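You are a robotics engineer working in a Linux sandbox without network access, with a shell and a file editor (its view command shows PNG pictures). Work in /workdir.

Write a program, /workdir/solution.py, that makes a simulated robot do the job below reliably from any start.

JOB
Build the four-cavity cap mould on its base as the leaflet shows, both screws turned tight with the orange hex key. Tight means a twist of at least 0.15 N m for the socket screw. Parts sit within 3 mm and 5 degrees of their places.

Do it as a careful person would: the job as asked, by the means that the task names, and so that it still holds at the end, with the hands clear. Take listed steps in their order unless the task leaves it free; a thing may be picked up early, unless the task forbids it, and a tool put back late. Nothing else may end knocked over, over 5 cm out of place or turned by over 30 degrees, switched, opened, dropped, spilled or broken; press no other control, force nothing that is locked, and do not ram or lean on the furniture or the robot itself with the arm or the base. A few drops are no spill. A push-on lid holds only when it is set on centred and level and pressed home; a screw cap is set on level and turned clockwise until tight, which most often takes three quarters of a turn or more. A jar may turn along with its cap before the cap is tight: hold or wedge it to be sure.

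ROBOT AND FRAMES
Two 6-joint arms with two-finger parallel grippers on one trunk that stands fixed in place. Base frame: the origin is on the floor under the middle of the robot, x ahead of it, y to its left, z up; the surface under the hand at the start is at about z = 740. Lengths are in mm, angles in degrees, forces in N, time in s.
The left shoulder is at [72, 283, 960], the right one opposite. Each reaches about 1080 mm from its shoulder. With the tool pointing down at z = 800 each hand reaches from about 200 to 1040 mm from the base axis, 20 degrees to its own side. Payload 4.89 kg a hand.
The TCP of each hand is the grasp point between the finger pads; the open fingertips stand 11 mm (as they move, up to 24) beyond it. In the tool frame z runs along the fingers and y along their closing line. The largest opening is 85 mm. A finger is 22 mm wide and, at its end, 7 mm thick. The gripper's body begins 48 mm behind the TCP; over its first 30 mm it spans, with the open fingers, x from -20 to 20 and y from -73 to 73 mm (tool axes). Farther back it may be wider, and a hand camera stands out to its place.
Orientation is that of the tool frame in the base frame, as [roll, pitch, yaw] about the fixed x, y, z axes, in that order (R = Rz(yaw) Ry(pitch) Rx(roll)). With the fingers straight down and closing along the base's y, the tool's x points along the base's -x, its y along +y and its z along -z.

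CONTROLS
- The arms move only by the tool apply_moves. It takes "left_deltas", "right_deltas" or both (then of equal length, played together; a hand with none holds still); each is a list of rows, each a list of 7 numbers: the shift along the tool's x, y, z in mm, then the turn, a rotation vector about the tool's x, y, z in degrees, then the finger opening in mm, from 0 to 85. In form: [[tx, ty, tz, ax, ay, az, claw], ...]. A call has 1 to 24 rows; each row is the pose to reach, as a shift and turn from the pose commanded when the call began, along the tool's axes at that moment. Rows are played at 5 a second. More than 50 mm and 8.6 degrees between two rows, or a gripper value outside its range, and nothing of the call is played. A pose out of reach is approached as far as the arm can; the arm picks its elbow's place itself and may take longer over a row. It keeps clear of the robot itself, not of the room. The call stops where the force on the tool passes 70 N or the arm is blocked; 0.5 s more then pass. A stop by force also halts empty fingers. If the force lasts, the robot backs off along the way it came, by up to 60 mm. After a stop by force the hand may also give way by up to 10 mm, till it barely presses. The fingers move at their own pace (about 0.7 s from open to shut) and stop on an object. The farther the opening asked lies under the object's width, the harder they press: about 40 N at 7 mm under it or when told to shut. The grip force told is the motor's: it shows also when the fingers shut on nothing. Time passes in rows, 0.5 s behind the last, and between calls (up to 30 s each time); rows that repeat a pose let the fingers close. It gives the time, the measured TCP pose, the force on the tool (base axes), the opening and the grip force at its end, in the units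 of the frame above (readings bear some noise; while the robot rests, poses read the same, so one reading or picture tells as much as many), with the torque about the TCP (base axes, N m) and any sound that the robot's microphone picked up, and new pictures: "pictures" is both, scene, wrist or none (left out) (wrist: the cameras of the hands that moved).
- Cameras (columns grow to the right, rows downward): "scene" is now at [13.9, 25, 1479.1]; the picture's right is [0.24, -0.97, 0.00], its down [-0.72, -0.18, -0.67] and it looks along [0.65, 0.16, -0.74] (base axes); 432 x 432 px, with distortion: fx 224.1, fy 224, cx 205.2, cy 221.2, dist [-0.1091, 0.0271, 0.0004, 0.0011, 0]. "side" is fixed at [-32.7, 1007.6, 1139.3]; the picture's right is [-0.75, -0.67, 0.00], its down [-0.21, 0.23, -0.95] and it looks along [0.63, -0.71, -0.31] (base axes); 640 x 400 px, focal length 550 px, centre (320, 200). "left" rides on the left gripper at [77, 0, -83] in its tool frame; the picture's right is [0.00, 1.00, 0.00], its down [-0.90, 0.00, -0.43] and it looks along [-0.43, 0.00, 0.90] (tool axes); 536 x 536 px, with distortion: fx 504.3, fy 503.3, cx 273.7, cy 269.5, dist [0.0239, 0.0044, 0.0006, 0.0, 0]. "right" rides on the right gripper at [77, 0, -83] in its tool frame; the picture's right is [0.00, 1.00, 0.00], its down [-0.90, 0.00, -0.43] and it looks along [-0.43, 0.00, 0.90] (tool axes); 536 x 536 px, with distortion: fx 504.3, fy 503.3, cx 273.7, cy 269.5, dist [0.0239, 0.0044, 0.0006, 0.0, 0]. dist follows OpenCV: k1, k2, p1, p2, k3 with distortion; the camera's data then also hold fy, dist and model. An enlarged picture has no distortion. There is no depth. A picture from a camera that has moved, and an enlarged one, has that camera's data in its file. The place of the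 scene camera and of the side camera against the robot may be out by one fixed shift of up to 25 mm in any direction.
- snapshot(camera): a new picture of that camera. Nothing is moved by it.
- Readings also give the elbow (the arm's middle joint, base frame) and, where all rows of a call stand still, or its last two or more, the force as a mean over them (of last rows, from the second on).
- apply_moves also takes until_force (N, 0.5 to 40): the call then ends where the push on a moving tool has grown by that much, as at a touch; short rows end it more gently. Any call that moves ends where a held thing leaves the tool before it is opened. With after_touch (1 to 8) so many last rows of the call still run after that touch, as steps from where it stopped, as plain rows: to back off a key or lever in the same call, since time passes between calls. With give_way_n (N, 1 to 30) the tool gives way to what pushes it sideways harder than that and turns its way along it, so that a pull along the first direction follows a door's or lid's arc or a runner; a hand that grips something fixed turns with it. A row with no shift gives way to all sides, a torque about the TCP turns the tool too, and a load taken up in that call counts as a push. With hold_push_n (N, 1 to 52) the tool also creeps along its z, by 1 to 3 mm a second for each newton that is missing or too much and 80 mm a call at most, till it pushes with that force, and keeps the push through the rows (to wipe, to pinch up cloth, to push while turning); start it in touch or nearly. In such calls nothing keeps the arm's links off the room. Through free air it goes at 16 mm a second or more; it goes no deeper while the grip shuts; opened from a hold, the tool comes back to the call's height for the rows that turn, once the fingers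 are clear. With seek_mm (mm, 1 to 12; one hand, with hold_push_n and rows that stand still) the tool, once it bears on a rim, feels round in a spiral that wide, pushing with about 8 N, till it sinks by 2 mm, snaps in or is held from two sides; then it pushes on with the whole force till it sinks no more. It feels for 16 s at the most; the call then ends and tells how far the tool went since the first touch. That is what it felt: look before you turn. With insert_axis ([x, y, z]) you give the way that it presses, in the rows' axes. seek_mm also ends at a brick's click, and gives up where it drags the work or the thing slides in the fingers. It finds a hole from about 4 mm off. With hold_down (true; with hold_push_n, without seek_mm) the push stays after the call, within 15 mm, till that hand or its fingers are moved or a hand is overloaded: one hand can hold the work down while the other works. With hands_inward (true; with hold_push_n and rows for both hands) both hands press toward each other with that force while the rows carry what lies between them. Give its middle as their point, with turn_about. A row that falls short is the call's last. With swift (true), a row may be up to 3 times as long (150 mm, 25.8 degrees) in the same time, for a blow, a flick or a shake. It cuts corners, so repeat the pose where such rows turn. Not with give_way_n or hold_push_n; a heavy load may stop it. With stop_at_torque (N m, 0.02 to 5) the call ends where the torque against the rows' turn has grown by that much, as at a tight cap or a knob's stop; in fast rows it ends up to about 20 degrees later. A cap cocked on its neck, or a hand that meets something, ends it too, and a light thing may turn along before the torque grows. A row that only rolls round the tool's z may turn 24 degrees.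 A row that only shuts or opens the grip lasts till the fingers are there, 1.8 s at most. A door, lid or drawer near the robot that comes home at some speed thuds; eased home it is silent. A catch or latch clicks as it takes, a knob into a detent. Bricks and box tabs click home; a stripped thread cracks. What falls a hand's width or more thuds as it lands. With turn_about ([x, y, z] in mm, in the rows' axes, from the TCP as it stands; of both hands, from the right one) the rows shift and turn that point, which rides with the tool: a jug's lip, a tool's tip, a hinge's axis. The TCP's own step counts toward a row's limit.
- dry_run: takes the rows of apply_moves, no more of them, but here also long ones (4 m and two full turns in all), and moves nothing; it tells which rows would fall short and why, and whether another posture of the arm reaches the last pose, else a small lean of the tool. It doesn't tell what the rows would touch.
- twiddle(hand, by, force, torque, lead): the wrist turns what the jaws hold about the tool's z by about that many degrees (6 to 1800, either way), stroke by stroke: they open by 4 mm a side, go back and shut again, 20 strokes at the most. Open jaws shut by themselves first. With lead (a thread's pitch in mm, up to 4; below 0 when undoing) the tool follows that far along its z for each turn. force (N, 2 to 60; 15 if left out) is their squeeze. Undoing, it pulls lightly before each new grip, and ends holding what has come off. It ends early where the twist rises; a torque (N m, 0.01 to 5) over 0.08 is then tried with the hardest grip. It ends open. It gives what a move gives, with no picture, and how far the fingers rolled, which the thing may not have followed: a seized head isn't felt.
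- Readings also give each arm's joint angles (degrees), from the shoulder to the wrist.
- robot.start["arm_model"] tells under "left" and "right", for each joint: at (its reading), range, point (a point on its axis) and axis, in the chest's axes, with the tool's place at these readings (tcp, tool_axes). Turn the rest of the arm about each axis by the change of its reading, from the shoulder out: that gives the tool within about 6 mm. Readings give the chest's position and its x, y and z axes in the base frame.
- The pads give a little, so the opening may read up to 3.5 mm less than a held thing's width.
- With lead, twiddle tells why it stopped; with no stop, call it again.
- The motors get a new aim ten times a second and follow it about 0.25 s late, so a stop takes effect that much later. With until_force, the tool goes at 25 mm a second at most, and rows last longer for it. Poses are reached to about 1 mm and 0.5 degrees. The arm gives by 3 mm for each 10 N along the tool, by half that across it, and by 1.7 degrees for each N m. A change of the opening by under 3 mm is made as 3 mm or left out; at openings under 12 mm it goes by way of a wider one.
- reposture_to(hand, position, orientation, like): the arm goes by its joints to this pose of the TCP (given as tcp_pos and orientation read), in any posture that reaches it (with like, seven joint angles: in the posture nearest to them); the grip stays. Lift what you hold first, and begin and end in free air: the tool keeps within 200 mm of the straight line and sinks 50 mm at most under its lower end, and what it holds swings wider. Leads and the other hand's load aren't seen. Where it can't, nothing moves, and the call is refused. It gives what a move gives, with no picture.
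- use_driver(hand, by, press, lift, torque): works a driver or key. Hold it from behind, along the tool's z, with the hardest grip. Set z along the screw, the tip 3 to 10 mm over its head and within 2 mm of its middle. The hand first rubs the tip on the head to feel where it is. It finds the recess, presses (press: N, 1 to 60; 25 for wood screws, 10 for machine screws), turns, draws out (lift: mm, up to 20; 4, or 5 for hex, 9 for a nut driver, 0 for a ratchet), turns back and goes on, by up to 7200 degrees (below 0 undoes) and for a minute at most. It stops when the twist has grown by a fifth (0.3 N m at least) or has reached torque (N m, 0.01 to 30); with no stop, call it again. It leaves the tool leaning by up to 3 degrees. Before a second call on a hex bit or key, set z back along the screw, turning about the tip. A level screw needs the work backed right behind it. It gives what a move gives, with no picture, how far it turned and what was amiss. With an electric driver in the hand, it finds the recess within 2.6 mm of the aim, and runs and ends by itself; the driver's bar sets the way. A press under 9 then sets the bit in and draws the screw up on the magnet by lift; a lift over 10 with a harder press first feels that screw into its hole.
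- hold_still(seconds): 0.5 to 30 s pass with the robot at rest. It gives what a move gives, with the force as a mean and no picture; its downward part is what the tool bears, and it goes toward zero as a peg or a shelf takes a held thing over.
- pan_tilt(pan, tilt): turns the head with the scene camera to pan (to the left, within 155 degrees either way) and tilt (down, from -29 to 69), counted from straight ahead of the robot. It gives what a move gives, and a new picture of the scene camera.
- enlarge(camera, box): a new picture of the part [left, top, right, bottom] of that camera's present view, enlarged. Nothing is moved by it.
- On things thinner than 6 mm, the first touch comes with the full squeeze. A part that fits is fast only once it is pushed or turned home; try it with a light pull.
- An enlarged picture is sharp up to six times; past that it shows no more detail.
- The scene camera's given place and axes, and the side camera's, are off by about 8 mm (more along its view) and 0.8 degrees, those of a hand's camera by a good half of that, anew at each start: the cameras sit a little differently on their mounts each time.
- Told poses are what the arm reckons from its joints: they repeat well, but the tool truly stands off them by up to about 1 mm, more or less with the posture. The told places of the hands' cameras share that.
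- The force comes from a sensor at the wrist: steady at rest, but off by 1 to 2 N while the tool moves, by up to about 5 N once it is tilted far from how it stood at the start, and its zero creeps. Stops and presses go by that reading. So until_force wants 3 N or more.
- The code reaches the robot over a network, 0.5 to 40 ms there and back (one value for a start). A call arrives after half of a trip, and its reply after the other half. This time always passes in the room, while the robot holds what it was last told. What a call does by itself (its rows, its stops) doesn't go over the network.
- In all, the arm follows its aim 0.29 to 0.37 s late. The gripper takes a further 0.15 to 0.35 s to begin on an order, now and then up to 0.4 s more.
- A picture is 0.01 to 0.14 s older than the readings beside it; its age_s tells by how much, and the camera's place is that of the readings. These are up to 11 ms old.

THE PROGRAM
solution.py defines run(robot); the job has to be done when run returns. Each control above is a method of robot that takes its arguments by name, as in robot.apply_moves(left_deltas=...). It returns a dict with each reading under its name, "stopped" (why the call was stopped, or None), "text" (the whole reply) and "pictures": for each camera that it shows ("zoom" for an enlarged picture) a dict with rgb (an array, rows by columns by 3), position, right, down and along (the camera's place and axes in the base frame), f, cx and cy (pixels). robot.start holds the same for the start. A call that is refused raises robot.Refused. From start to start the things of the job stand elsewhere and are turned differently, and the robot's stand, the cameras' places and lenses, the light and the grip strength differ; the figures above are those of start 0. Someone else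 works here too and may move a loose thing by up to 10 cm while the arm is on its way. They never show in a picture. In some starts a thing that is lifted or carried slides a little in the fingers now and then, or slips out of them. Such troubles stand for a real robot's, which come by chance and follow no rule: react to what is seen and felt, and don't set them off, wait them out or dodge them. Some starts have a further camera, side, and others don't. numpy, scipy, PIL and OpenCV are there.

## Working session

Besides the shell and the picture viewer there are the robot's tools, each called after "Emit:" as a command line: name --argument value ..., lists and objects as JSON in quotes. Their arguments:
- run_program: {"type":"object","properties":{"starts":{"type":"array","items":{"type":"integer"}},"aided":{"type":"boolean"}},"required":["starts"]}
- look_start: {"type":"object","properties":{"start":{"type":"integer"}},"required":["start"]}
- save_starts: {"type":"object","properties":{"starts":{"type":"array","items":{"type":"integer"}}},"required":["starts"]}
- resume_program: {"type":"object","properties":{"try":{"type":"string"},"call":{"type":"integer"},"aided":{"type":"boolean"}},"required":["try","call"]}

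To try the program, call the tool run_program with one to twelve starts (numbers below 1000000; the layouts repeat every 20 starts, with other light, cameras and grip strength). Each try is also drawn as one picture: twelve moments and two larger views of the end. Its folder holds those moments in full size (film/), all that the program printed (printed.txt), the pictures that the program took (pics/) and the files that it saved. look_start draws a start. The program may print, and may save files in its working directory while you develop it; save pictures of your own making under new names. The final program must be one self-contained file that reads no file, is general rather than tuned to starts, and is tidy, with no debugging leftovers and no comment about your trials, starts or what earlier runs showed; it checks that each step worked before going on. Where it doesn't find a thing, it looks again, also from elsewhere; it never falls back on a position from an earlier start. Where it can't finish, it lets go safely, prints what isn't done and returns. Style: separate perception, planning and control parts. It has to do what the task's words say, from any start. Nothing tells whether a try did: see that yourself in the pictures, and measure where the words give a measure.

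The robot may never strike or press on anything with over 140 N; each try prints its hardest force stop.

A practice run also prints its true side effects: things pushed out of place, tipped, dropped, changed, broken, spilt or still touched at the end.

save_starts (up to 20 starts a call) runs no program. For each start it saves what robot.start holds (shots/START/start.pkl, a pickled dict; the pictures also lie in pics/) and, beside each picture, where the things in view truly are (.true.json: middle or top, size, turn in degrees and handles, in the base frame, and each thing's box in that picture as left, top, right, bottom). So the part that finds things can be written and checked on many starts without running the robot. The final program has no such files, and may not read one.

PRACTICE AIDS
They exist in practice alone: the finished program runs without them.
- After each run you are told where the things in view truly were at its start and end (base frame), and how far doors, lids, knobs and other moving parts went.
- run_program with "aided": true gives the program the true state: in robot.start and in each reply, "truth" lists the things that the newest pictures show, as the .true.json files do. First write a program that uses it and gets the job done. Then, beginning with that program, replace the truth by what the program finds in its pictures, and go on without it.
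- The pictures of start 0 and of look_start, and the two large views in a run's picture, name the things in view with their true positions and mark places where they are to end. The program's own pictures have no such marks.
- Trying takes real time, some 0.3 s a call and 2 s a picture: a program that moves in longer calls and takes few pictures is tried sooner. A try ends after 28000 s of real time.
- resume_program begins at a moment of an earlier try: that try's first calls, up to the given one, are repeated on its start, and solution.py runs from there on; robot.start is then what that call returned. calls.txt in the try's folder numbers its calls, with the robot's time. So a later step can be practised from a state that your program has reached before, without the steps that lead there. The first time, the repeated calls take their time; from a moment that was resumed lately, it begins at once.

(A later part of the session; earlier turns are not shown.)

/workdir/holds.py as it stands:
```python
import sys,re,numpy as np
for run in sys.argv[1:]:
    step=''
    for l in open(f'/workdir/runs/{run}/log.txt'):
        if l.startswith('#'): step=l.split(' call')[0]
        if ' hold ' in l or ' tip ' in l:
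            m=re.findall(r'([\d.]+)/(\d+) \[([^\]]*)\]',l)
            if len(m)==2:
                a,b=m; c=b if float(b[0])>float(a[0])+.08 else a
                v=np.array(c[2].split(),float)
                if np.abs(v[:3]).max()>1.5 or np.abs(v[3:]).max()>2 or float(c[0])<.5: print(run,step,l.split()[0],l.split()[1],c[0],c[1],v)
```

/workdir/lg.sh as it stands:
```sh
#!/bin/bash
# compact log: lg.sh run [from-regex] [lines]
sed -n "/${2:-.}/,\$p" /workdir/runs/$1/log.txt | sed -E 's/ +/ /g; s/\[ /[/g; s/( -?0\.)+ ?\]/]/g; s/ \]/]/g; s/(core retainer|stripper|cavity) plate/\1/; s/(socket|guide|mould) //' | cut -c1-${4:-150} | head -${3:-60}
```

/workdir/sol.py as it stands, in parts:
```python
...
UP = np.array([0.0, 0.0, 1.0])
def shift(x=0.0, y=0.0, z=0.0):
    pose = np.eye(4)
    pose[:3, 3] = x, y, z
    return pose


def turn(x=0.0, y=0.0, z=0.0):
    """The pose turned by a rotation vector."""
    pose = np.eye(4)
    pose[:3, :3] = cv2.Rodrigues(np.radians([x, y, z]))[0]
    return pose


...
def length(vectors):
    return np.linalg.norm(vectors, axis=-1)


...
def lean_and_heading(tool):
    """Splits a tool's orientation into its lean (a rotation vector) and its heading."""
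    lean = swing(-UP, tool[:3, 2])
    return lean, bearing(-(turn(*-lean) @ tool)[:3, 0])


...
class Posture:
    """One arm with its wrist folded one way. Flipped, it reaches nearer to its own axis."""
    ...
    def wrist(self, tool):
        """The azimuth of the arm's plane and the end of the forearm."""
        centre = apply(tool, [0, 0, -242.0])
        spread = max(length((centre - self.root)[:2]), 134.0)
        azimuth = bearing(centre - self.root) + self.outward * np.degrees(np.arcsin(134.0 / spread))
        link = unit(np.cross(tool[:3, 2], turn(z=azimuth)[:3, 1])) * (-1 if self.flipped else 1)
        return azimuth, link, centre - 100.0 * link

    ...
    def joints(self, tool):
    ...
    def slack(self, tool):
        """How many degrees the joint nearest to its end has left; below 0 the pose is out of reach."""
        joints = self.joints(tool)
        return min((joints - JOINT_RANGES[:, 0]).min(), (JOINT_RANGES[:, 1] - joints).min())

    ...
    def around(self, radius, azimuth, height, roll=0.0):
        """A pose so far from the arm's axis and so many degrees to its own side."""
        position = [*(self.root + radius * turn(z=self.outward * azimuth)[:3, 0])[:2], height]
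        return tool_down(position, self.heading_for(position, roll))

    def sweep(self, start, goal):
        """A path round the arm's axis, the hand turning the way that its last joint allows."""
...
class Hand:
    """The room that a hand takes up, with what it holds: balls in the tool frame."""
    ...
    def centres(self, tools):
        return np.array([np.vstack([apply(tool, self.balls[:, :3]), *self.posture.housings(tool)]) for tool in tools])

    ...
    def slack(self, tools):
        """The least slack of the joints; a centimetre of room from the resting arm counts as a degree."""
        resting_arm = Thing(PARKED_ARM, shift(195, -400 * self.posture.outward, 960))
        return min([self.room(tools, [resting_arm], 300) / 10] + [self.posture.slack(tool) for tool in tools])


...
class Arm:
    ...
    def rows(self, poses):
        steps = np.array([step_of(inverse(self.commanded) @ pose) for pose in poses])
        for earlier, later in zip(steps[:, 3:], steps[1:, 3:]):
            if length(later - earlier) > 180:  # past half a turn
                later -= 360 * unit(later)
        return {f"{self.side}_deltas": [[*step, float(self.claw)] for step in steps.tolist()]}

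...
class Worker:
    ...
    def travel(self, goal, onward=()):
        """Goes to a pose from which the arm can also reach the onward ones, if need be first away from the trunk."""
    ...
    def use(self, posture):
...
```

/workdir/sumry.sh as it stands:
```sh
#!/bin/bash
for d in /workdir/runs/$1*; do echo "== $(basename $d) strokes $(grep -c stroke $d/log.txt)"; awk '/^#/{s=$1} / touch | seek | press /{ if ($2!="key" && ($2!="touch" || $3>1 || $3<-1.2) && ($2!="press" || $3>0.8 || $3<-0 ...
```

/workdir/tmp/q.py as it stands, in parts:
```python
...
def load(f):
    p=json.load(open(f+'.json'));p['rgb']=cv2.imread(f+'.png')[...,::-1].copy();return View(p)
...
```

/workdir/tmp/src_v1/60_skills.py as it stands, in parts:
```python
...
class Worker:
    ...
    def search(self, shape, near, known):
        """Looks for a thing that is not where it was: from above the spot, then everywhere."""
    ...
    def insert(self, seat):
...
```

Emit:
run_program --starts '[53,54,55,56,57,58,41,46]'

```text
start 53: the program ran to its end; ended at 1218 s after 711 calls; force stops 0; side effects: none; picture: runs/032_start53/film.png
truly, at the start (base frame, mm): mould base middle [587.0, 211.0, 752.0], turned -87.0 degrees; core retainer plate middle [430.0, 444.0, 746.0], turned -106.0 degrees; stripper plate middle [583.0, 545.0, 746.0], turned 76.0 degrees; cavity plate middle [723.0, 456.0, 753.0], turned -84.0 degrees; core middle [590.0, -182.0, 764.0], turned -2.0 degrees; stripper ring middle [516.0, -140.0, 746.0], turned -102.0 degrees; core middle [422.0, -122.0, 764.0], turned -119.0 degrees; stripper ring middle [395.0, -61.0, 746.0], turned 57.0 degrees; core middle [331.0, 42.0, 764.0], turned -170.0 degrees; stripper ring middle [375.0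, -202.0, 746.0], turned 113.0 degrees; core middle [474.0, -7.0, 764.0], turned 96.0 degrees; stripper ring middle [435.0, -312.0, 746.0], turned 17.0 degrees; guide pillar middle [676.0, -24.0, 783.0], turned -94.0 degrees; guide bush middle [385.0, 128.0, 756.0], turned -135.0 degrees; guide pillar middle [673.0, -64.0, 783.0], turned -94.0 degrees; guide bush middle [777.0, -58.0, 756.0], turned -73.0 degrees
truly, at the end (base frame, mm): mould base middle [587.0, 210.0, 752.0], turned -88.0 degrees; core retainer plate middle [587.0, 210.0, 771.0], turned -87.0 degrees; stripper plate middle [587.0, 210.0, 783.0], turned 92.0 degrees; cavity plate middle [587.0, 211.0, 802.0], turned -88.0 degrees; core middle [584.0, 273.0, 783.0], turned 120.0 degrees; stripper ring middle [588.0, 190.0, 791.0], turned -144.0 degrees; core middle [586.0, 231.0, 783.0], turned -162.0 degrees; stripper ring middle [589.0, 148.0, 791.0], turned 17.0 degrees; core middle [588.0, 190.0, 783.0], turned 148.0 degrees; stripper ring middle [586.0, 232.0, 791.0], turned 77.0 degrees; core middle [589.0, 148.0, 783.0], turned 38.0 degrees; stripper ring middle [584.0, 274.0, 791.0], turned -12.0 degrees; guide pillar middle [582.0, 327.0, 784.0], turned 16.0 degrees; guide bush middle [591.0, 94.0, 809.0], turned 152.0 degrees; guide pillar middle [592.0, 94.0, 783.0], turned -88.0 degrees; guide bush middle [583.0, 327.0, 809.0], turned -133.0 degrees
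the socket screw is not where it was; trying again
the socket screw is not where it was; trying again
the stripper ring is not where it was; trying again
The mould is built. | seeks 0 | real 2005 s

start 54: the program ran to its end; ended at 835 s after 446 calls; force stops 0; side effects: none; picture: runs/032_start54/film.png
truly, at the start (base frame, mm): mould base middle [430.0, 153.0, 752.0], turned -84.0 degrees; core retainer plate middle [271.0, 373.0, 746.0], turned -74.0 degrees; stripper plate middle [466.0, 483.0, 746.0], turned -82.0 degrees; cavity plate middle [570.0, 419.0, 753.0], turned -93.0 degrees; core middle [588.0, 222.0, 764.0], turned -131.0 degrees; stripper ring middle [368.0, -60.0, 746.0], turned 92.0 degrees; core middle [587.0, -57.0, 764.0], turned 43.0 degrees; stripper ring middle [435.0, -296.0, 746.0], turned 8.0 degrees; core middle [235.0, 124.0, 764.0], turned 166.0 degrees; stripper ring middle [256.0, -277.0, 746.0], turned -78.0 degrees; core middle [372.0, -259.0, 764.0], turned 163.0 degrees; stripper ring middle [595.0, 72.0, 746.0], turned -111.0 degrees; guide pillar middle [508.0, -63.0, 783.0], turned -88.0 degrees; guide bush middle [255.0, 49.0, 756.0], turned -158.0 degrees; guide pillar middle [510.0, -103.0, 783.0], turned -88.0 degrees; guide bush middle [281.0, -218.0, 756.0], turned -3.0 degrees
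truly, at the end (base frame, mm): mould base middle [430.0, 153.0, 752.0], turned -84.0 degrees; core retainer plate middle [271.0, 373.0, 746.0], turned -74.0 degrees; stripper plate middle [466.0, 483.0, 746.0], turned -82.0 degrees; cavity plate middle [570.0, 419.0, 753.0], turned -93.0 degrees; core middle [437.0, 90.0, 783.0], turned 148.0 degrees; stripper ring middle [368.0, -60.0, 746.0], turned 92.0 degrees; core middle [432.0, 131.0, 783.0], turned -7.0 degrees; stripper ring middle [435.0, -296.0, 746.0], turned 8.0 degrees; core middle [188.0, 236.0, 752.0], turned -64.0 degrees; stripper ring middle [256.0, -277.0, 746.0], turned -78.0 degrees; core middle [427.0, 174.0, 783.0], turned 140.0 degrees; stripper ring middle [595.0, 72.0, 746.0], turned -111.0 degrees; guide pillar middle [508.0, -63.0, 783.0], turned -88.0 degrees; guide bush middle [255.0, 49.0, 756.0], turned -158.0 degrees; guide pillar middle [510.0, -103.0, 783.0], turned -88.0 degrees; guide bush middle [281.0, -218.0, 756.0], turned -3.0 degrees
the core is not where it was; trying again
the core slipped out of the fingers; trying again
the core was not found; trying again
the core was not found; trying again
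the core was not found; trying again
the core is not where it was; trying again
the core was not found; trying again
the core was not found; trying again
the core is not where it was; trying again
Stopped: the core was not found. Not done: fit the core, fit the core retainer plate, fit the socket screw, fit the socket screw, tighten a screw, tighten a screw, put the key back, fit the guide pill | seeks 0 | real 1318 s

start 55: the program ran to its end; ended at 1418 s after 783 calls; force stops 0; side effects: none; picture: runs/032_start55/film.png
truly, at the start (base frame, mm): mould base middle [354.0, 194.0, 752.0], turned -16.0 degrees; core retainer plate middle [270.0, 503.0, 746.0], turned -91.0 degrees; stripper plate middle [402.0, 493.0, 746.0], turned -86.0 degrees; cavity plate middle [517.0, 507.0, 753.0], turned -99.0 degrees; core middle [595.0, 70.0, 764.0], turned -37.0 degrees; stripper ring middle [440.0, -354.0, 746.0], turned -86.0 degrees; core middle [572.0, 256.0, 764.0], turned 5.0 degrees; stripper ring middle [289.0, -319.0, 746.0], turned 177.0 degrees; core middle [430.0, -179.0, 764.0], turned -33.0 degrees; stripper ring middle [271.0, -50.0, 746.0], turned -56.0 degrees; core middle [444.0, -59.0, 764.0], turned 87.0 degrees; stripper ring middle [610.0, -224.0, 746.0], turned 151.0 degrees; guide pillar middle [523.0, -67.0, 783.0], turned -95.0 degrees; guide bush middle [434.0, 58.0, 756.0], turned -45.0 degrees; guide pillar middle [520.0, -107.0, 783.0], turned -95.0 degrees; guide bush middle [335.0, 30.0, 756.0], turned -43.0 degrees
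truly, at the end (base frame, mm): mould base middle [354.0, 194.0, 752.0], turned -16.0 degrees; core retainer plate middle [353.0, 194.0, 771.0], turned 164.0 degrees; stripper plate middle [353.0, 194.0, 783.0], turned 164.0 degrees; cavity plate middle [354.0, 194.0, 802.0], turned 164.0 degrees; core middle [373.0, 188.0, 783.0], turned -38.0 degrees; stripper ring middle [414.0, 176.0, 791.0], turned 27.0 degrees; core middle [414.0, 176.0, 783.0], turned -11.0 degrees; stripper ring middle [333.0, 200.0, 791.0], turned 160.0 degrees; core middle [293.0, 211.0, 783.0], turned -4.0 degrees; stripper ring middle [293.0, 211.0, 791.0], turned -30.0 degrees; core middle [333.0, 200.0, 783.0], turned 101.0 degrees; stripper ring middle [374.0, 188.0, 791.0], turned 149.0 degrees; guide pillar middle [241.0, 226.0, 784.0], turned -76.0 degrees; guide bush middle [242.0, 226.0, 809.0], turned -6.0 degrees; guide pillar middle [465.0, 161.0, 783.0], turned -24.0 degrees; guide bush middle [466.0, 161.0, 809.0], turned -13.0 degrees
the fingers met something beside the socket screw; trying again
the hex key was not seen in the holder; trying again
the key has slid in the fingers; trying again
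the stripper ring slipped out of the fingers; trying again
the stripper ring slipped out of the fingers; trying again
The mould is built. | seeks 0 | real 2245 s

start 56: the program ran to its end; ended at 1094 s after 643 calls; force stops 0; side effects: none; picture: runs/032_start56/film.png
truly, at the start (base frame, mm): mould base middle [530.0, 200.0, 752.0], turned -90.0 degrees; core retainer plate middle [371.0, 430.0, 746.0], turned -72.0 degrees; stripper plate middle [571.0, 525.0, 746.0], turned -94.0 degrees; cavity plate middle [684.0, 588.0, 753.0], turned 87.0 degrees; core middle [367.0, -40.0, 764.0], turned -111.0 degrees; stripper ring middle [666.0, 284.0, 746.0], turned 74.0 degrees; core middle [363.0, 245.0, 764.0], turned 161.0 degrees; stripper ring middle [337.0, 99.0, 746.0], turned 19.0 degrees; core middle [392.0, 26.0, 764.0], turned -97.0 degrees; stripper ring middle [396.0, 173.0, 746.0], turned 42.0 degrees; core middle [329.0, -109.0, 764.0], turned 88.0 degrees; stripper ring middle [343.0, -226.0, 746.0], turned -64.0 degrees; guide pillar middle [663.0, -84.0, 783.0], turned -124.0 degrees; guide bush middle [642.0, 51.0, 756.0], turned -94.0 degrees; guide pillar middle [641.0, -118.0, 783.0], turned -124.0 degrees; guide bush middle [642.0, 129.0, 756.0], turned -5.0 degrees
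truly, at the end (base frame, mm): mould base middle [530.0, 200.0, 752.0], turned -90.0 degrees; core retainer plate middle [531.0, 200.0, 771.0], turned -90.0 degrees; stripper plate middle [531.0, 200.0, 783.0], turned -90.0 degrees; cavity plate middle [531.0, 200.0, 802.0], turned 90.0 degrees; core middle [531.0, 221.0, 783.0], turned -156.0 degrees; stripper ring middle [531.0, 221.0, 791.0], turned -15.0 degrees; core middle [531.0, 137.0, 783.0], turned 86.0 degrees; stripper ring middle [531.0, 179.0, 791.0], turned -43.0 degrees; core middle [531.0, 179.0, 783.0], turned -156.0 degrees; stripper ring middle [531.0, 137.0, 791.0], turned -33.0 degrees; core middle [531.0, 263.0, 783.0], turned -137.0 degrees; stripper ring middle [531.0, 263.0, 791.0], turned -95.0 degrees; guide pillar middle [531.0, 317.0, 784.0], turned 0.0 degrees; guide bush middle [532.0, 317.0, 809.0], turned 12.0 degrees; guide pillar middle [531.0, 83.0, 784.0], turned -91.0 degrees; guide bush middle [531.0, 82.0, 809.0], turned -80.0 degrees
the core retainer plate is not where it was; trying again
The mould is built. | seeks 0 | real 1870 s

start 57: the program ran to its end; ended at 1000 s after 617 calls; force stops 0; side effects: none; picture: runs/032_start57/film.png
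truly, at the start (base frame, mm): mould base middle [550.0, 332.0, 752.0], turned 2.0 degrees; core retainer plate middle [376.0, 570.0, 746.0], turned -83.0 degrees; stripper plate middle [497.0, 568.0, 746.0], turned -91.0 degrees; cavity plate middle [712.0, 599.0, 753.0], turned -166.0 degrees; core middle [349.0, 292.0, 764.0], turned -118.0 degrees; stripper ring middle [352.0, 223.0, 746.0], turned -83.0 degrees; core middle [587.0, 209.0, 764.0], turned -99.0 degrees; stripper ring middle [544.0, -259.0, 746.0], turned 172.0 degrees; core middle [708.0, 174.0, 764.0], turned -53.0 degrees; stripper ring middle [426.0, 187.0, 746.0], turned 100.0 degrees; core middle [659.0, -225.0, 764.0], turned -129.0 degrees; stripper ring middle [350.0, 112.0, 746.0], turned 62.0 degrees; guide pillar middle [620.0, 35.0, 783.0], turned -93.0 degrees; guide bush middle [354.0, -183.0, 756.0], turned 35.0 degrees; guide pillar middle [618.0, -5.0, 783.0], turned -93.0 degrees; guide bush middle [283.0, 147.0, 756.0], turned 21.0 degrees
truly, at the end (base frame, mm): mould base middle [551.0, 332.0, 752.0], turned 2.0 degrees; core retainer plate middle [551.0, 332.0, 771.0], turned -178.0 degrees; stripper plate middle [552.0, 332.0, 783.0], turned -178.0 degrees; cavity plate middle [552.0, 333.0, 802.0], turned -178.0 degrees; core middle [530.0, 331.0, 783.0], turned -116.0 degrees; stripper ring middle [531.0, 332.0, 791.0], turned -68.0 degrees; core middle [488.0, 330.0, 783.0], turned -81.0 degrees; stripper ring middle [615.0, 335.0, 791.0], turned -140.0 degrees; core middle [572.0, 333.0, 783.0], turned -35.0 degrees; stripper ring middle [489.0, 330.0, 791.0], turned 115.0 degrees; core middle [614.0, 334.0, 783.0], turned 144.0 degrees; stripper ring middle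 [573.0, 333.0, 791.0], turned 95.0 degrees; guide pillar middle [668.0, 336.0, 784.0], turned -77.0 degrees; guide bush middle [669.0, 337.0, 809.0], turned 95.0 degrees; guide pillar middle [435.0, 329.0, 784.0], turned 2.0 degrees; guide bush middle [435.0, 329.0, 809.0], turned 53.0 degrees
The mould is built. | seeks 0 | real 1738 s

start 58: the program ran to its end; ended at 495 s after 316 calls; force stops 0; side effects: none; picture: runs/032_start58/film.png
truly, at the start (base frame, mm): mould base middle [361.0, 285.0, 752.0], turned 1.0 degrees; core retainer plate middle [294.0, 544.0, 746.0], turned -94.0 degrees; stripper plate middle [390.0, 506.0, 746.0], turned -90.0 degrees; cavity plate middle [585.0, 602.0, 753.0], turned -16.0 degrees; core middle [261.0, -84.0, 764.0], turned -103.0 degrees; stripper ring middle [668.0, 29.0, 746.0], turned 121.0 degrees; core middle [705.0, -72.0, 764.0], turned -101.0 degrees; stripper ring middle [445.0, 162.0, 746.0], turned 122.0 degrees; core middle [361.0, 96.0, 764.0], turned 125.0 degrees; stripper ring middle [416.0, -18.0, 746.0], turned 91.0 degrees; core middle [211.0, 10.0, 764.0], turned 138.0 degrees; stripper ring middle [425.0, 69.0, 746.0], turned -158.0 degrees; guide pillar middle [518.0, -5.0, 783.0], turned -91.0 degrees; guide bush middle [399.0, -145.0, 756.0], turned -62.0 degrees; guide pillar middle [517.0, -45.0, 783.0], turned -91.0 degrees; guide bush middle [262.0, 89.0, 756.0], turned 54.0 degrees
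truly, at the end (base frame, mm): mould base middle [361.0, 285.0, 752.0], turned 1.0 degrees; core retainer plate middle [360.0, 285.0, 771.0], turned -179.0 degrees; stripper plate middle [390.0, 506.0, 746.0], turned -90.0 degrees; cavity plate middle [585.0, 602.0, 753.0], turned -16.0 degrees; core middle [382.0, 285.0, 783.0], turned -42.0 degrees; stripper ring middle [668.0, 29.0, 746.0], turned 121.0 degrees; core middle [423.0, 286.0, 783.0], turned -69.0 degrees; stripper ring middle [445.0, 162.0, 746.0], turned 122.0 degrees; core middle [298.0, 284.0, 783.0], turned 156.0 degrees; stripper ring middle [416.0, -18.0, 746.0], turned 91.0 degrees; core middle [340.0, 284.0, 783.0], turned -176.0 degrees; stripper ring middle [425.0, 69.0, 746.0], turned -158.0 degrees; guide pillar middle [518.0, -5.0, 783.0], turned -91.0 degrees; guide bush middle [399.0, -145.0, 756.0], turned -62.0 degrees; guide pillar middle [517.0, -45.0, 783.0], turned -91.0 degrees; guide bush middle [262.0, 89.0, 756.0], turned 54.0 degrees
the fingers met something beside the core retainer plate; trying again
the left arm has no clear way; trying again
the left arm has no clear way; trying again
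the left arm has no clear way; trying again
the left arm has no clear way; trying again
the left arm has no clear way; trying again
the left arm has no clear way; trying again
the left arm has no clear way; trying again
Stopped: the left arm has no clear way. Not done: fit the socket screw, tighten a screw, tighten a screw, put the key back, fit the guide pillar, fit the guide pillar, fit the stripper plate, fit the  | seeks 0 | real 824 s

start 41: the program ran to its end; ended at 1118 s after 651 calls; force stops 0; side effects: none; picture: runs/032_start41/film.png
truly, at the start (base frame, mm): mould base middle [453.0, 212.0, 752.0], turned -90.0 degrees; core retainer plate middle [269.0, 523.0, 746.0], turned 97.0 degrees; stripper plate middle [394.0, 551.0, 746.0], turned -88.0 degrees; cavity plate middle [629.0, 509.0, 753.0], turned -165.0 degrees; core middle [293.0, 288.0, 764.0], turned 48.0 degrees; stripper ring middle [566.0, 224.0, 746.0], turned -103.0 degrees; core middle [306.0, -164.0, 764.0], turned -10.0 degrees; stripper ring middle [267.0, 177.0, 746.0], turned 39.0 degrees; core middle [374.0, 29.0, 764.0], turned 84.0 degrees; stripper ring middle [337.0, 98.0, 746.0], turned -5.0 degrees; core middle [588.0, -155.0, 764.0], turned 157.0 degrees; stripper ring middle [428.0, -66.0, 746.0], turned -27.0 degrees; guide pillar middle [516.0, -31.0, 783.0], turned -93.0 degrees; guide bush middle [272.0, -115.0, 756.0], turned 71.0 degrees; guide pillar middle [514.0, -71.0, 783.0], turned -93.0 degrees; guide bush middle [227.0, -194.0, 756.0], turned 86.0 degrees
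truly, at the end (base frame, mm): mould base middle [453.0, 212.0, 752.0], turned -90.0 degrees; core retainer plate middle [452.0, 211.0, 771.0], turned 90.0 degrees; stripper plate middle [452.0, 212.0, 783.0], turned -90.0 degrees; cavity plate middle [452.0, 211.0, 802.0], turned 90.0 degrees; core middle [452.0, 149.0, 783.0], turned -42.0 degrees; stripper ring middle [452.0, 148.0, 791.0], turned 165.0 degrees; core middle [453.0, 275.0, 783.0], turned -40.0 degrees; stripper ring middle [453.0, 232.0, 791.0], turned -19.0 degrees; core middle [452.0, 191.0, 783.0], turned 99.0 degrees; stripper ring middle [452.0, 190.0, 791.0], turned -67.0 degrees; core middle [453.0, 232.0, 783.0], turned 102.0 degrees; stripper ring middle [453.0, 274.0, 791.0], turned 93.0 degrees; guide pillar middle [452.0, 94.0, 784.0], turned -149.0 degrees; guide bush middle [453.0, 328.0, 809.0], turned -140.0 degrees; guide pillar middle [453.0, 328.0, 784.0], turned -90.0 degrees; guide bush middle [453.0, 94.0, 809.0], turned 55.0 degrees
the core is not where it was; trying again
The mould is built. | seeks 1 | real 1896 s

start 46: the program ran to its end; ended at 757 s after 389 calls; force stops 0; side effects: none; picture: runs/032_start46/film.png
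truly, at the start (base frame, mm): mould base middle [511.0, 185.0, 752.0], turned -95.0 degrees; core retainer plate middle [366.0, 428.0, 746.0], turned 92.0 degrees; stripper plate middle [471.0, 546.0, 746.0], turned -95.0 degrees; cavity plate middle [597.0, 504.0, 753.0], turned -99.0 degrees; core middle [377.0, 80.0, 764.0], turned 93.0 degrees; stripper ring middle [350.0, -255.0, 746.0], turned 79.0 degrees; core middle [396.0, 15.0, 764.0], turned 121.0 degrees; stripper ring middle [493.0, -165.0, 746.0], turned -100.0 degrees; core middle [320.0, 94.0, 764.0], turned -149.0 degrees; stripper ring middle [408.0, -221.0, 746.0], turned 29.0 degrees; core middle [624.0, 97.0, 764.0], turned 112.0 degrees; stripper ring middle [556.0, -154.0, 746.0], turned 131.0 degrees; guide pillar middle [636.0, -24.0, 783.0], turned -81.0 degrees; guide bush middle [625.0, 262.0, 756.0], turned 57.0 degrees; guide pillar middle [642.0, -63.0, 783.0], turned -81.0 degrees; guide bush middle [407.0, 252.0, 756.0], turned -125.0 degrees
truly, at the end (base frame, mm): mould base middle [511.0, 185.0, 752.0], turned -95.0 degrees; core retainer plate middle [512.0, 185.0, 771.0], turned 85.0 degrees; stripper plate middle [471.0, 546.0, 746.0], turned -95.0 degrees; cavity plate middle [597.0, 504.0, 753.0], turned -99.0 degrees; core middle [506.0, 122.0, 783.0], turned 27.0 degrees; stripper ring middle [350.0, -255.0, 746.0], turned 79.0 degrees; core middle [514.0, 206.0, 783.0], turned -125.0 degrees; stripper ring middle [493.0, -165.0, 746.0], turned -100.0 degrees; core middle [517.0, 248.0, 783.0], turned -35.0 degrees; stripper ring middle [408.0, -221.0, 746.0], turned 29.0 degrees; core middle [510.0, 164.0, 783.0], turned 31.0 degrees; stripper ring middle [556.0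, -154.0, 746.0], turned 131.0 degrees; guide pillar middle [636.0, -24.0, 783.0], turned -81.0 degrees; guide bush middle [625.0, 262.0, 756.0], turned 57.0 degrees; guide pillar middle [642.0, -62.0, 783.0], turned -88.0 degrees; guide bush middle [407.0, 252.0, 756.0], turned -125.0 degrees
the guide pillar slipped out of the fingers; trying again
the right arm has no clear way; trying again
the right arm has no clear way; trying again
the right arm has no clear way; trying again
the right arm has no clear way; trying again
the right arm has no clear way; trying again
the right arm has no clear way; trying again
Stopped: the right arm has no clear way. Not done: fit the guide pillar, fit the guide pillar, fit the stripper plate, fit the stripper ring, fit the stripper ring, fit the stripper ring, fit the stri | seeks 0 | real 1393 s
```

```bash
cd /workdir && ./sumry.sh 032
```

```text
== 032_start41 strokes 10
#10 28.86; #10 28.85; #10 seek -0.30; #14 press -0.84; #15 press -1.14; #16 press -1.05; #18 6.68; #19 -1.25; 
032_start41 #8 tighten a screw 247 tip 0.94 48 [3.4  0.18 0.   0.   0.   0.  ]
032_start41 #8 tighten a screw 259 tip 0.97 47 [-2.68  0.4   0.    0.    0.    0.  ]
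032_start41 #8 tighten a screw 271 tip 0.97 47 [-1.75  0.05  0.    0.    0.    0.  ]
032_start41 #8 tighten a screw 283 tip 0.97 47 [-1.8   0.14  0.    0.    0.    0.  ]
== 032_start46 strokes 11
#1 5.24; 
   ! 375 stopped in row 3 (left hand): the held thing left the tool; the commanded pose is now the measured one
032_start46 #8 tighten a screw 257 tip 0.81 47 [ 1.75 -0.66  0.    0.    0.    0.  ]
== 032_start53 strokes 10
#14 press -1.43; #15 -1.23; #15 press -1.42; #16 press -1.72; #17 -1.37; #17 press -1.72; #20 -2.03; 
032_start53 #8 tighten a screw 312 tip 0.91 47 [ 1.97 -0.16  0.    0.    0.    0.  ]
== 032_start54 strokes 0
#2 1.19; 
   ! 86 stopped in row 10 (left hand): the held thing left the tool; the commanded pose is now the measured one
== 032_start55 strokes 11
#14 -1.48; #14 press -1.46; #15 press -1.80; #16 -1.71; #16 press -2.03; #17 -2.42; #17 press -2.15; #19 -2.42; #19 press -0.89; #20 -1.55; #21 -1.44; 
   ! 609 stopped in row 3 (right hand): the held thing left the tool; the commanded pose is now the measured one
   ! 624 stopped in row 3 (right hand): the held thing left the tool; the commanded pose is now the measured one
032_start55 #8 tighten a screw 279 tip 0.94 45 [-8.06  0.87  0.    0.    0.    0.  ]
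032_start55 #8 tighten a screw 299 tip 0.96 47 [-5.47 -0.43  0.    0.    0.    0.  ]
032_start55 #8 tighten a screw 352 tip 0.95 47 [-1.84  0.24  0.    0.    0.    0.  ]
032_start55 #9 tighten a screw 401 tip 0.89 48 [ 3.76 -0.42  0.    0.    0.    0.  ]
032_start55 #13 fit the stripper plate 515 hold 0.78 191 [ 0.16 -0.06  2.36  0.04 -0.09  0.03]
032_start55 #21 fit the sprue bush 752 hold 0.73 125 [-0.79 -0.1   1.74  0.11  0.45  0.  ]
== 032_start56 strokes 11
#11 30.68; #12 29.73; #14 press -0.86; #15 press -0.87; #16 press -1.07; #20 17.20; 
== 032_start57 strokes 10
#13 35.28; #14 -1.40; #14 press -0.98; #15 press -1.07; #16 press -0.87; #17 press -1.17; #20 -1.74; 
032_start57 #8 tighten a screw 228 tip 0.96 45 [ 1.91 -0.52  0.    0.    0.    0.  ]
032_start57 #13 fit the stripper plate 396 hold 0.77 205 [-0.03  0.02 -0.03  0.03  3.41 -0.05]
== 032_start58 strokes 0

   ! 53 left hand would fall short: row 15 (row 15: the arm would meet the robot's body; short by 6.0 mm and 1.0 degrees; no clear posture reaches the last pose from here
   ! 54 left hand would fall short: row 20 (row 20: the arm would meet the robot's body; short by 5.0 mm and 1.0 degrees; no clear posture reaches the last pose from here
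   ! 152 left hand out of reach, approached as far as the arm can: row 4 (row 4: the arm would meet the robot's body; short by 4.0 mm and 0.0 degrees)
   ! 221 left hand would fall short: row 18 (row 18: the arm would meet the robot's body; short by 16.0 mm and 0.0 degrees; no clear posture reaches the last pose from he
   ! 222 left hand would fall short: row 22 (row 22: the arm would meet the robot's body; short by 16.0 mm and 0.0 degrees; no clear posture reaches the last pose from he
   ! 223 left hand would fall short: row 16 (row 16: the arm would meet the robot's body; short by 29.0 mm and 0.0 degrees; no clear posture reaches the last pose from he
   ! 224 left hand would fall short: row 20 (row 20: the arm would meet the robot's body; short by 29.0 mm and 0.0 degrees; no clear posture reaches the last pose from he
   ! 248 left hand would fall short: row 17 (row 17: the arm would meet the robot's body; short by 16.0 mm and 0.0 degrees; no clear posture reaches the last pose from he
   ! 249 left hand would fall short: row 21 (row 21: the arm would meet the robot's body; short by 16.0 mm and 0.0 degrees; no clear posture reaches the last pose from he
   ! 250 left hand would fall short: row 15 (row 15: the arm would meet the robot's body; short by 30.0 mm and 0.0 degrees; no clear posture reaches the last pose from he
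   ! 251 left hand would fall short: row 20 (row 20: the arm would meet the robot's body; short by 30.0 mm and 0.0 degrees; no clear posture reaches the last pose from he
   ! 275 left hand would fall short: row 17 (row 17: the arm would meet the robot's body; short by 15.0 mm and 0.0 degrees; no clear posture reaches the last pose from he
   ! 276 left hand would fall short: row 21 (row 21: the arm would meet the robot's body; short by 15.0 mm and 0.0 degrees; no clear posture reaches the last pose from he
   ! 277 left hand would fall short: row 15 (row 15: the arm would meet the robot's body; short by 40.0 mm and 0.0 degrees; no clear posture reaches the last pose from he
   ! 278 left hand would fall short: row 18 (row 18: the arm would meet the robot's body; short by 34.0 mm and 0.0 degrees; no clear posture reaches the last pose from he
   ! 302 left hand would fall short: row 17 (row 17: the arm would meet the robot's body; short by 15.0 mm and 0.0 degrees; no clear posture reaches the last pose from he
   ! 303 left hand would fall short: row 21 (row 21: the arm would meet the robot's body; short by 15.0 mm and 0.0 degrees; no clear posture reaches the last pose from he
   ! 304 left hand would fall short: row 15 (row 15: the arm would meet the robot's body; short by 27.0 mm and 0.0 degrees; no clear posture reaches the last pose from he
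   ! 305 left hand would fall short: row 20 (row 20: the arm would meet the robot's body; short by 27.0 mm and 0.0 degrees; no clear posture reaches the last pose from he
```

```bash
cd /workdir && ./lg.sh 032_start46 '^#11' 60 150 | tail -22; cat > tmp/s1.py <<'EOF'
import re
rng=np.random.default_rng(0);data=[]
w.bench.lost=[]
w.use(Posture('right'))
for P in (Posture('left'),Posture('left',True)):
    w.use(P);a=w.arm
    w.travel(P.around(420,-10,900,0))
    for i in range(450):
        az=rng.uniform(-80,30);z=rng.uniform(765,1000);roll=rng.uniform(-150,150);tilt=rng.choice([0,0,0,12,-12,25,-25,45]);a.claw=float(rng.choice([25,50,85]))
        def at(r):
            t=P.around(r,az,z,roll)
            if az<-45: t=shift(x=r-420)@P.around(420 if P.flipped else 620,-45 if P.flipped else az*.6-10,z,roll*.8)
            return t@turn(y=tilt)
        out=P.sweep(a.commanded,at(420))[1:];out=out[::-1-len(out)//8][::-1]
        rs=np.linspace(400,130,15);ins=[at(r) for r in rs]
        if min(P.slack(t) for t in out)<2: continue
        txt=a.robot._r.dry_run(**a.rows(out+ins))['text']
        m=re.search(r'\(row (\d+): ([^;]*); short by ([\d.]+)',txt)
        k=int(m[1])-1-len(out) if m else 15
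        if k<1: continue
        data.append((P.flipped,a.claw,ins[:k],m and m[2],m and at(min(rs[k-1],rs[k]+float(m[3])))))
    a.claw=85
pickle.dump(data,open('dry.pkl','wb'));print(len(data))
EOF
echo '{"step":0,"script":"s1.py"}' > cfg.json
```

```text
#11 fit the pillar call 367 t 714.4 left
 370 refit holder 0.80/552 [0.31 -0.01 0. 0. 0. -0.07]
 370 own 0.92/259 [0.25 0.01 0. 0. 0. -0.03]
 370 trim pillar 0.67/75 [0.76 -0.12 0. -0.04 -0.39]
 372 refit holder 0.78/450 [-0.13 -0.25 0. 0. 0. -0.03]
 372 own 0.88/181 [-0.12 -0.25 0. 0. 0. -0.02]
 372 trim pillar 0.71/75 [-0.43 -0.01 0. -0.04 0.15]
 ! 375 stopped in row 3 (left hand): the held thing left the tool; the commanded pose is now the measured one
the pillar slipped out of the fingers; trying again
 382 update ['pillar']
the right arm has no clear way; trying again
the right arm has no clear way; trying again
the right arm has no clear way; trying again
the right arm has no clear way; trying again
the right arm has no clear way; trying again
the right arm has no clear way; trying again
Stopped: the right arm has no clear way. Not done: fit the pillar, fit the guide pillar, fit the stripper, fit the stripper ring, fit the stripper rin
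```

Emit:
run_program --starts '[40]'

```text
start 40: the program ran to its end; ended at 65 s after 783 calls; force stops 0; side effects: none; picture: runs/033_start40/film.png
truly, at the start (base frame, mm): mould base middle [563.0, 207.0, 752.0], turned -105.0 degrees; core retainer plate middle [362.0, 450.0, 746.0], turned -89.0 degrees; stripper plate middle [524.0, 554.0, 746.0], turned -99.0 degrees; cavity plate middle [722.0, 572.0, 753.0], turned 76.0 degrees; core middle [688.0, 46.0, 764.0], turned 9.0 degrees; stripper ring middle [373.0, -118.0, 746.0], turned 98.0 degrees; core middle [347.0, 146.0, 764.0], turned -172.0 degrees; stripper ring middle [706.0, -229.0, 746.0], turned -107.0 degrees; core middle [431.0, -9.0, 764.0], turned 103.0 degrees; stripper ring middle [504.0, -53.0, 746.0], turned -118.0 degrees; core middle [419.0, -257.0, 764.0], turned 45.0 degrees; stripper ring middle [504.0, -205.0, 746.0], turned -47.0 degrees; guide pillar middle [615.0, -20.0, 783.0], turned -90.0 degrees; guide bush middle [410.0, 243.0, 756.0], turned 140.0 degrees; guide pillar middle [615.0, -60.0, 783.0], turned -90.0 degrees; guide bush middle [695.0, -29.0, 756.0], turned 23.0 degrees
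truly, at the end (base frame, mm): mould base middle [563.0, 207.0, 752.0], turned -105.0 degrees; core retainer plate middle [362.0, 450.0, 746.0], turned -89.0 degrees; stripper plate middle [524.0, 554.0, 746.0], turned -99.0 degrees; cavity plate middle [722.0, 572.0, 753.0], turned 76.0 degrees; core middle [688.0, 46.0, 764.0], turned 9.0 degrees; stripper ring middle [373.0, -118.0, 746.0], turned 98.0 degrees; core middle [347.0, 146.0, 764.0], turned -172.0 degrees; stripper ring middle [706.0, -229.0, 746.0], turned -107.0 degrees; core middle [431.0, -9.0, 764.0], turned 103.0 degrees; stripper ring middle [504.0, -53.0, 746.0], turned -118.0 degrees; core middle [419.0, -257.0, 764.0], turned 45.0 degrees; stripper ring middle [504.0, -205.0, 746.0], turned -47.0 degrees; guide pillar middle [615.0, -20.0, 783.0], turned -90.0 degrees; guide bush middle [410.0, 243.0, 756.0], turned 140.0 degrees; guide pillar middle [615.0, -60.0, 783.0], turned -90.0 degrees; guide bush middle [695.0, -29.0, 756.0], turned 23.0 degrees
765
The mould is built. | seeks 0 | real 294 s
```

```bash
cd /workdir && cat > tmp/t.py <<'EOF'
import sys; sys.path.insert(0,'/workdir')
from dbg import *
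from collections import Counter
D=pickle.load(open('/workdir/runs/033_start40/dry.pkl','rb'))
print(Counter((f,w) for f,c,ok,w,e in D))
def seg(p,a,b):
    t=np.clip((p-a)@(b-a)/((b-a)@(b-a)),0,1);return length(p-a-t[:,None]*(b-a))
def feats(P,h,t):
    c=h.centres([t])[0];az=P.wrist(t)[0];ahead,across=turn(z=az)[:3,:2].T;sh=np.radians(P.joints(t)[1])
    S=P.root-138*across;d=ahead*np.sin(sh)+UP*np.cos(sh)
    out=[]
    for a,b in ((S,S+400*d),(P.root,S),(P.root-160*UP,P.root+20*UP)):
        g=seg(c,a,b)-h.radii;out+=[g[:-8].min(),*g[-8:]]
    return out
bad=[];good=[]
for f,c,ok,w,e in D:
    P=Posture('left',f);h=Hand(P,c)
    good+=[feats(P,h,t) for t in ok[-2:]]
    if w and 'body' in w: bad.append((feats(P,h,e),f,e,P.joints(e)))
good=np.array(good);B=np.array([b[0] for b in bad])
print('cols: fingers cam b1 b2 -150 -195 -242 w2 w1')
print(good.min(0).reshape(3,-1).round());print(B.min(0).reshape(3,-1).round())
m=(B-np.minimum(good.min(0),75)).min(1)
print(np.percentile(m,[5,25,50,75,90,95,100]), Counter((B-np.minimum(good.min(0),75)).argmin(1)))
for x,b in list(sorted(zip(m,bad),key=lambda p:-p[0]))[:60:3]: print(round(x),b[1],b[2][:3,3].round(),b[3].round(),round(lean_and_heading(b[2])[1]),lean_and_heading(b[2])[0].round())
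EOF
python3 tmp/t.py
```

```text
Counter({(False, "the arm would meet the robot's body"): 320, (True, "the arm would meet the robot's body"): 235, (False, None): 126, (True, None): 70, (True, 'joint 4 at its end (1 is at the shoulder)'): 11, (False, 'the arm would meet the other arm'): 2, (True, "the arm can't take that pose from this posture"): 1})
cols: fingers cam b1 b2 -150 -195 -242 w2 w1
[[ 76.  70.  80.  86.  79.  68.  52.  81. 134.]
 [ 67.  53.  80.  83.  81.  79.  73.  93.  93.]
 [ 84.  71. 111. 122. 119. 124. 121. 136.  82.]]
[[ 75.  68.  80.  84.  79.  68.  52.  80. 133.]
 [ 67.  53.  80.  83.  80.  79.  73.  92.  92.]
 [ 78.  70. 106. 118. 115. 122. 120. 136.  82.]]
[  1.61   6.7    9.88  17.11  46.94 144.57 260.58] Counter({np.int64(0): 180, np.int64(7): 85, np.int64(6): 72, np.int64(26): 66, np.int64(1): 50, np.int64(9): 33, np.int64(4): 15, np.int64(18): 14, np.int64(19): 10, np.int64(15): 10, np.int64(3): 8, np.int64(12): 3, np.int64(10): 3, np.int64(5): 3, np.int64(11): 2, np.int64(2): 1})
261 False [201. -60. 773.] [51. 40.  0. 95. 91. 76. 14.] -32 [24. 38. -0.]
223 False [194. -76. 769.] [ 56.  27.   0. 116. 133.  83.  34.] -22 [ 4. 11. -0.]
218 False [212. -90. 811.] [ 59.  22.   0. 117. 140.  90. 123.] 64 [ 0. -0.  0.]
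203 False [212. -43. 777.] [ 62.  25.   0. 122. 143. 102. 105.] 43 [ 8. -9.  0.]
182 False [220. -75. 771.] [ 52.  25.   0. 127. 159.  80. -56.] -109 [-11.   4.   0.]
172 True [221. 123. 788.] [  52.   38.    0.  106.  -53. -109.  -48.] 77 [24. -6.  0.]
161 True [220. 123. 775.] [ 43.  33.   0. 111. -45. -96. -32.] 105 [12.  3. -0.]
159 False [211. -47. 784.] [ 57.  22.   0. 133. 166.  92.  11.] -46 [-9. -8.  0.]
157 True [220. 123. 787.] [  46.   30.    0.  113.  -42. -101.  -64.] 69 [11. -4.  0.]
145 True [ 71. 123. 992.] [  82.    6.    0.  110.  -64. -115.   89.] -172 [  3. -25.   0.]
132 True [194. 123. 804.] [ 41.  22.   0. 121. -38. -90.  64.] -157 [-0.  0.  0.]
129 True [183. 123. 789.] [ 43.  23.   0. 122. -35. -90.  33.] 170 [ 0.  0. -0.]
126 True [122. 123. 966.] [  83.    1.    0.  122.  -38. -131.   62.] 166 [-11. -44.   0.]
110 True [202. 123. 811.] [ 41.  14.   0. 127. -27. -90.   1.] 141 [-8. -9.  0.]
105 True [213. 123. 804.] [  18.   23.    0.  127.  -36.  -66. -105.] 58 [-21.  13.   0.]
95 True [228. 123. 772.] [ 17.  24.   0. 131. -24. -65.  94.] -103 [-24.   6.   0.]
71 False [207. 502. 769.] [-60.  13.   0. 146. 115. 102. -12.] 43 [-31.  33.   0.]
56 False [388. 382. 990.] [-61. -54.   0. 150.  90.  45.  82.] 145 [-26. -37.   0.]
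52 False [190. 489. 800.] [-45.   4.   0. 149. 112. 112. -24.] 13 [-10.  44.   0.]
43 False [188. 454. 768.] [-40.  10.   0. 152. 120. 109. -20.] 13 [-10.  44.   0.]
```

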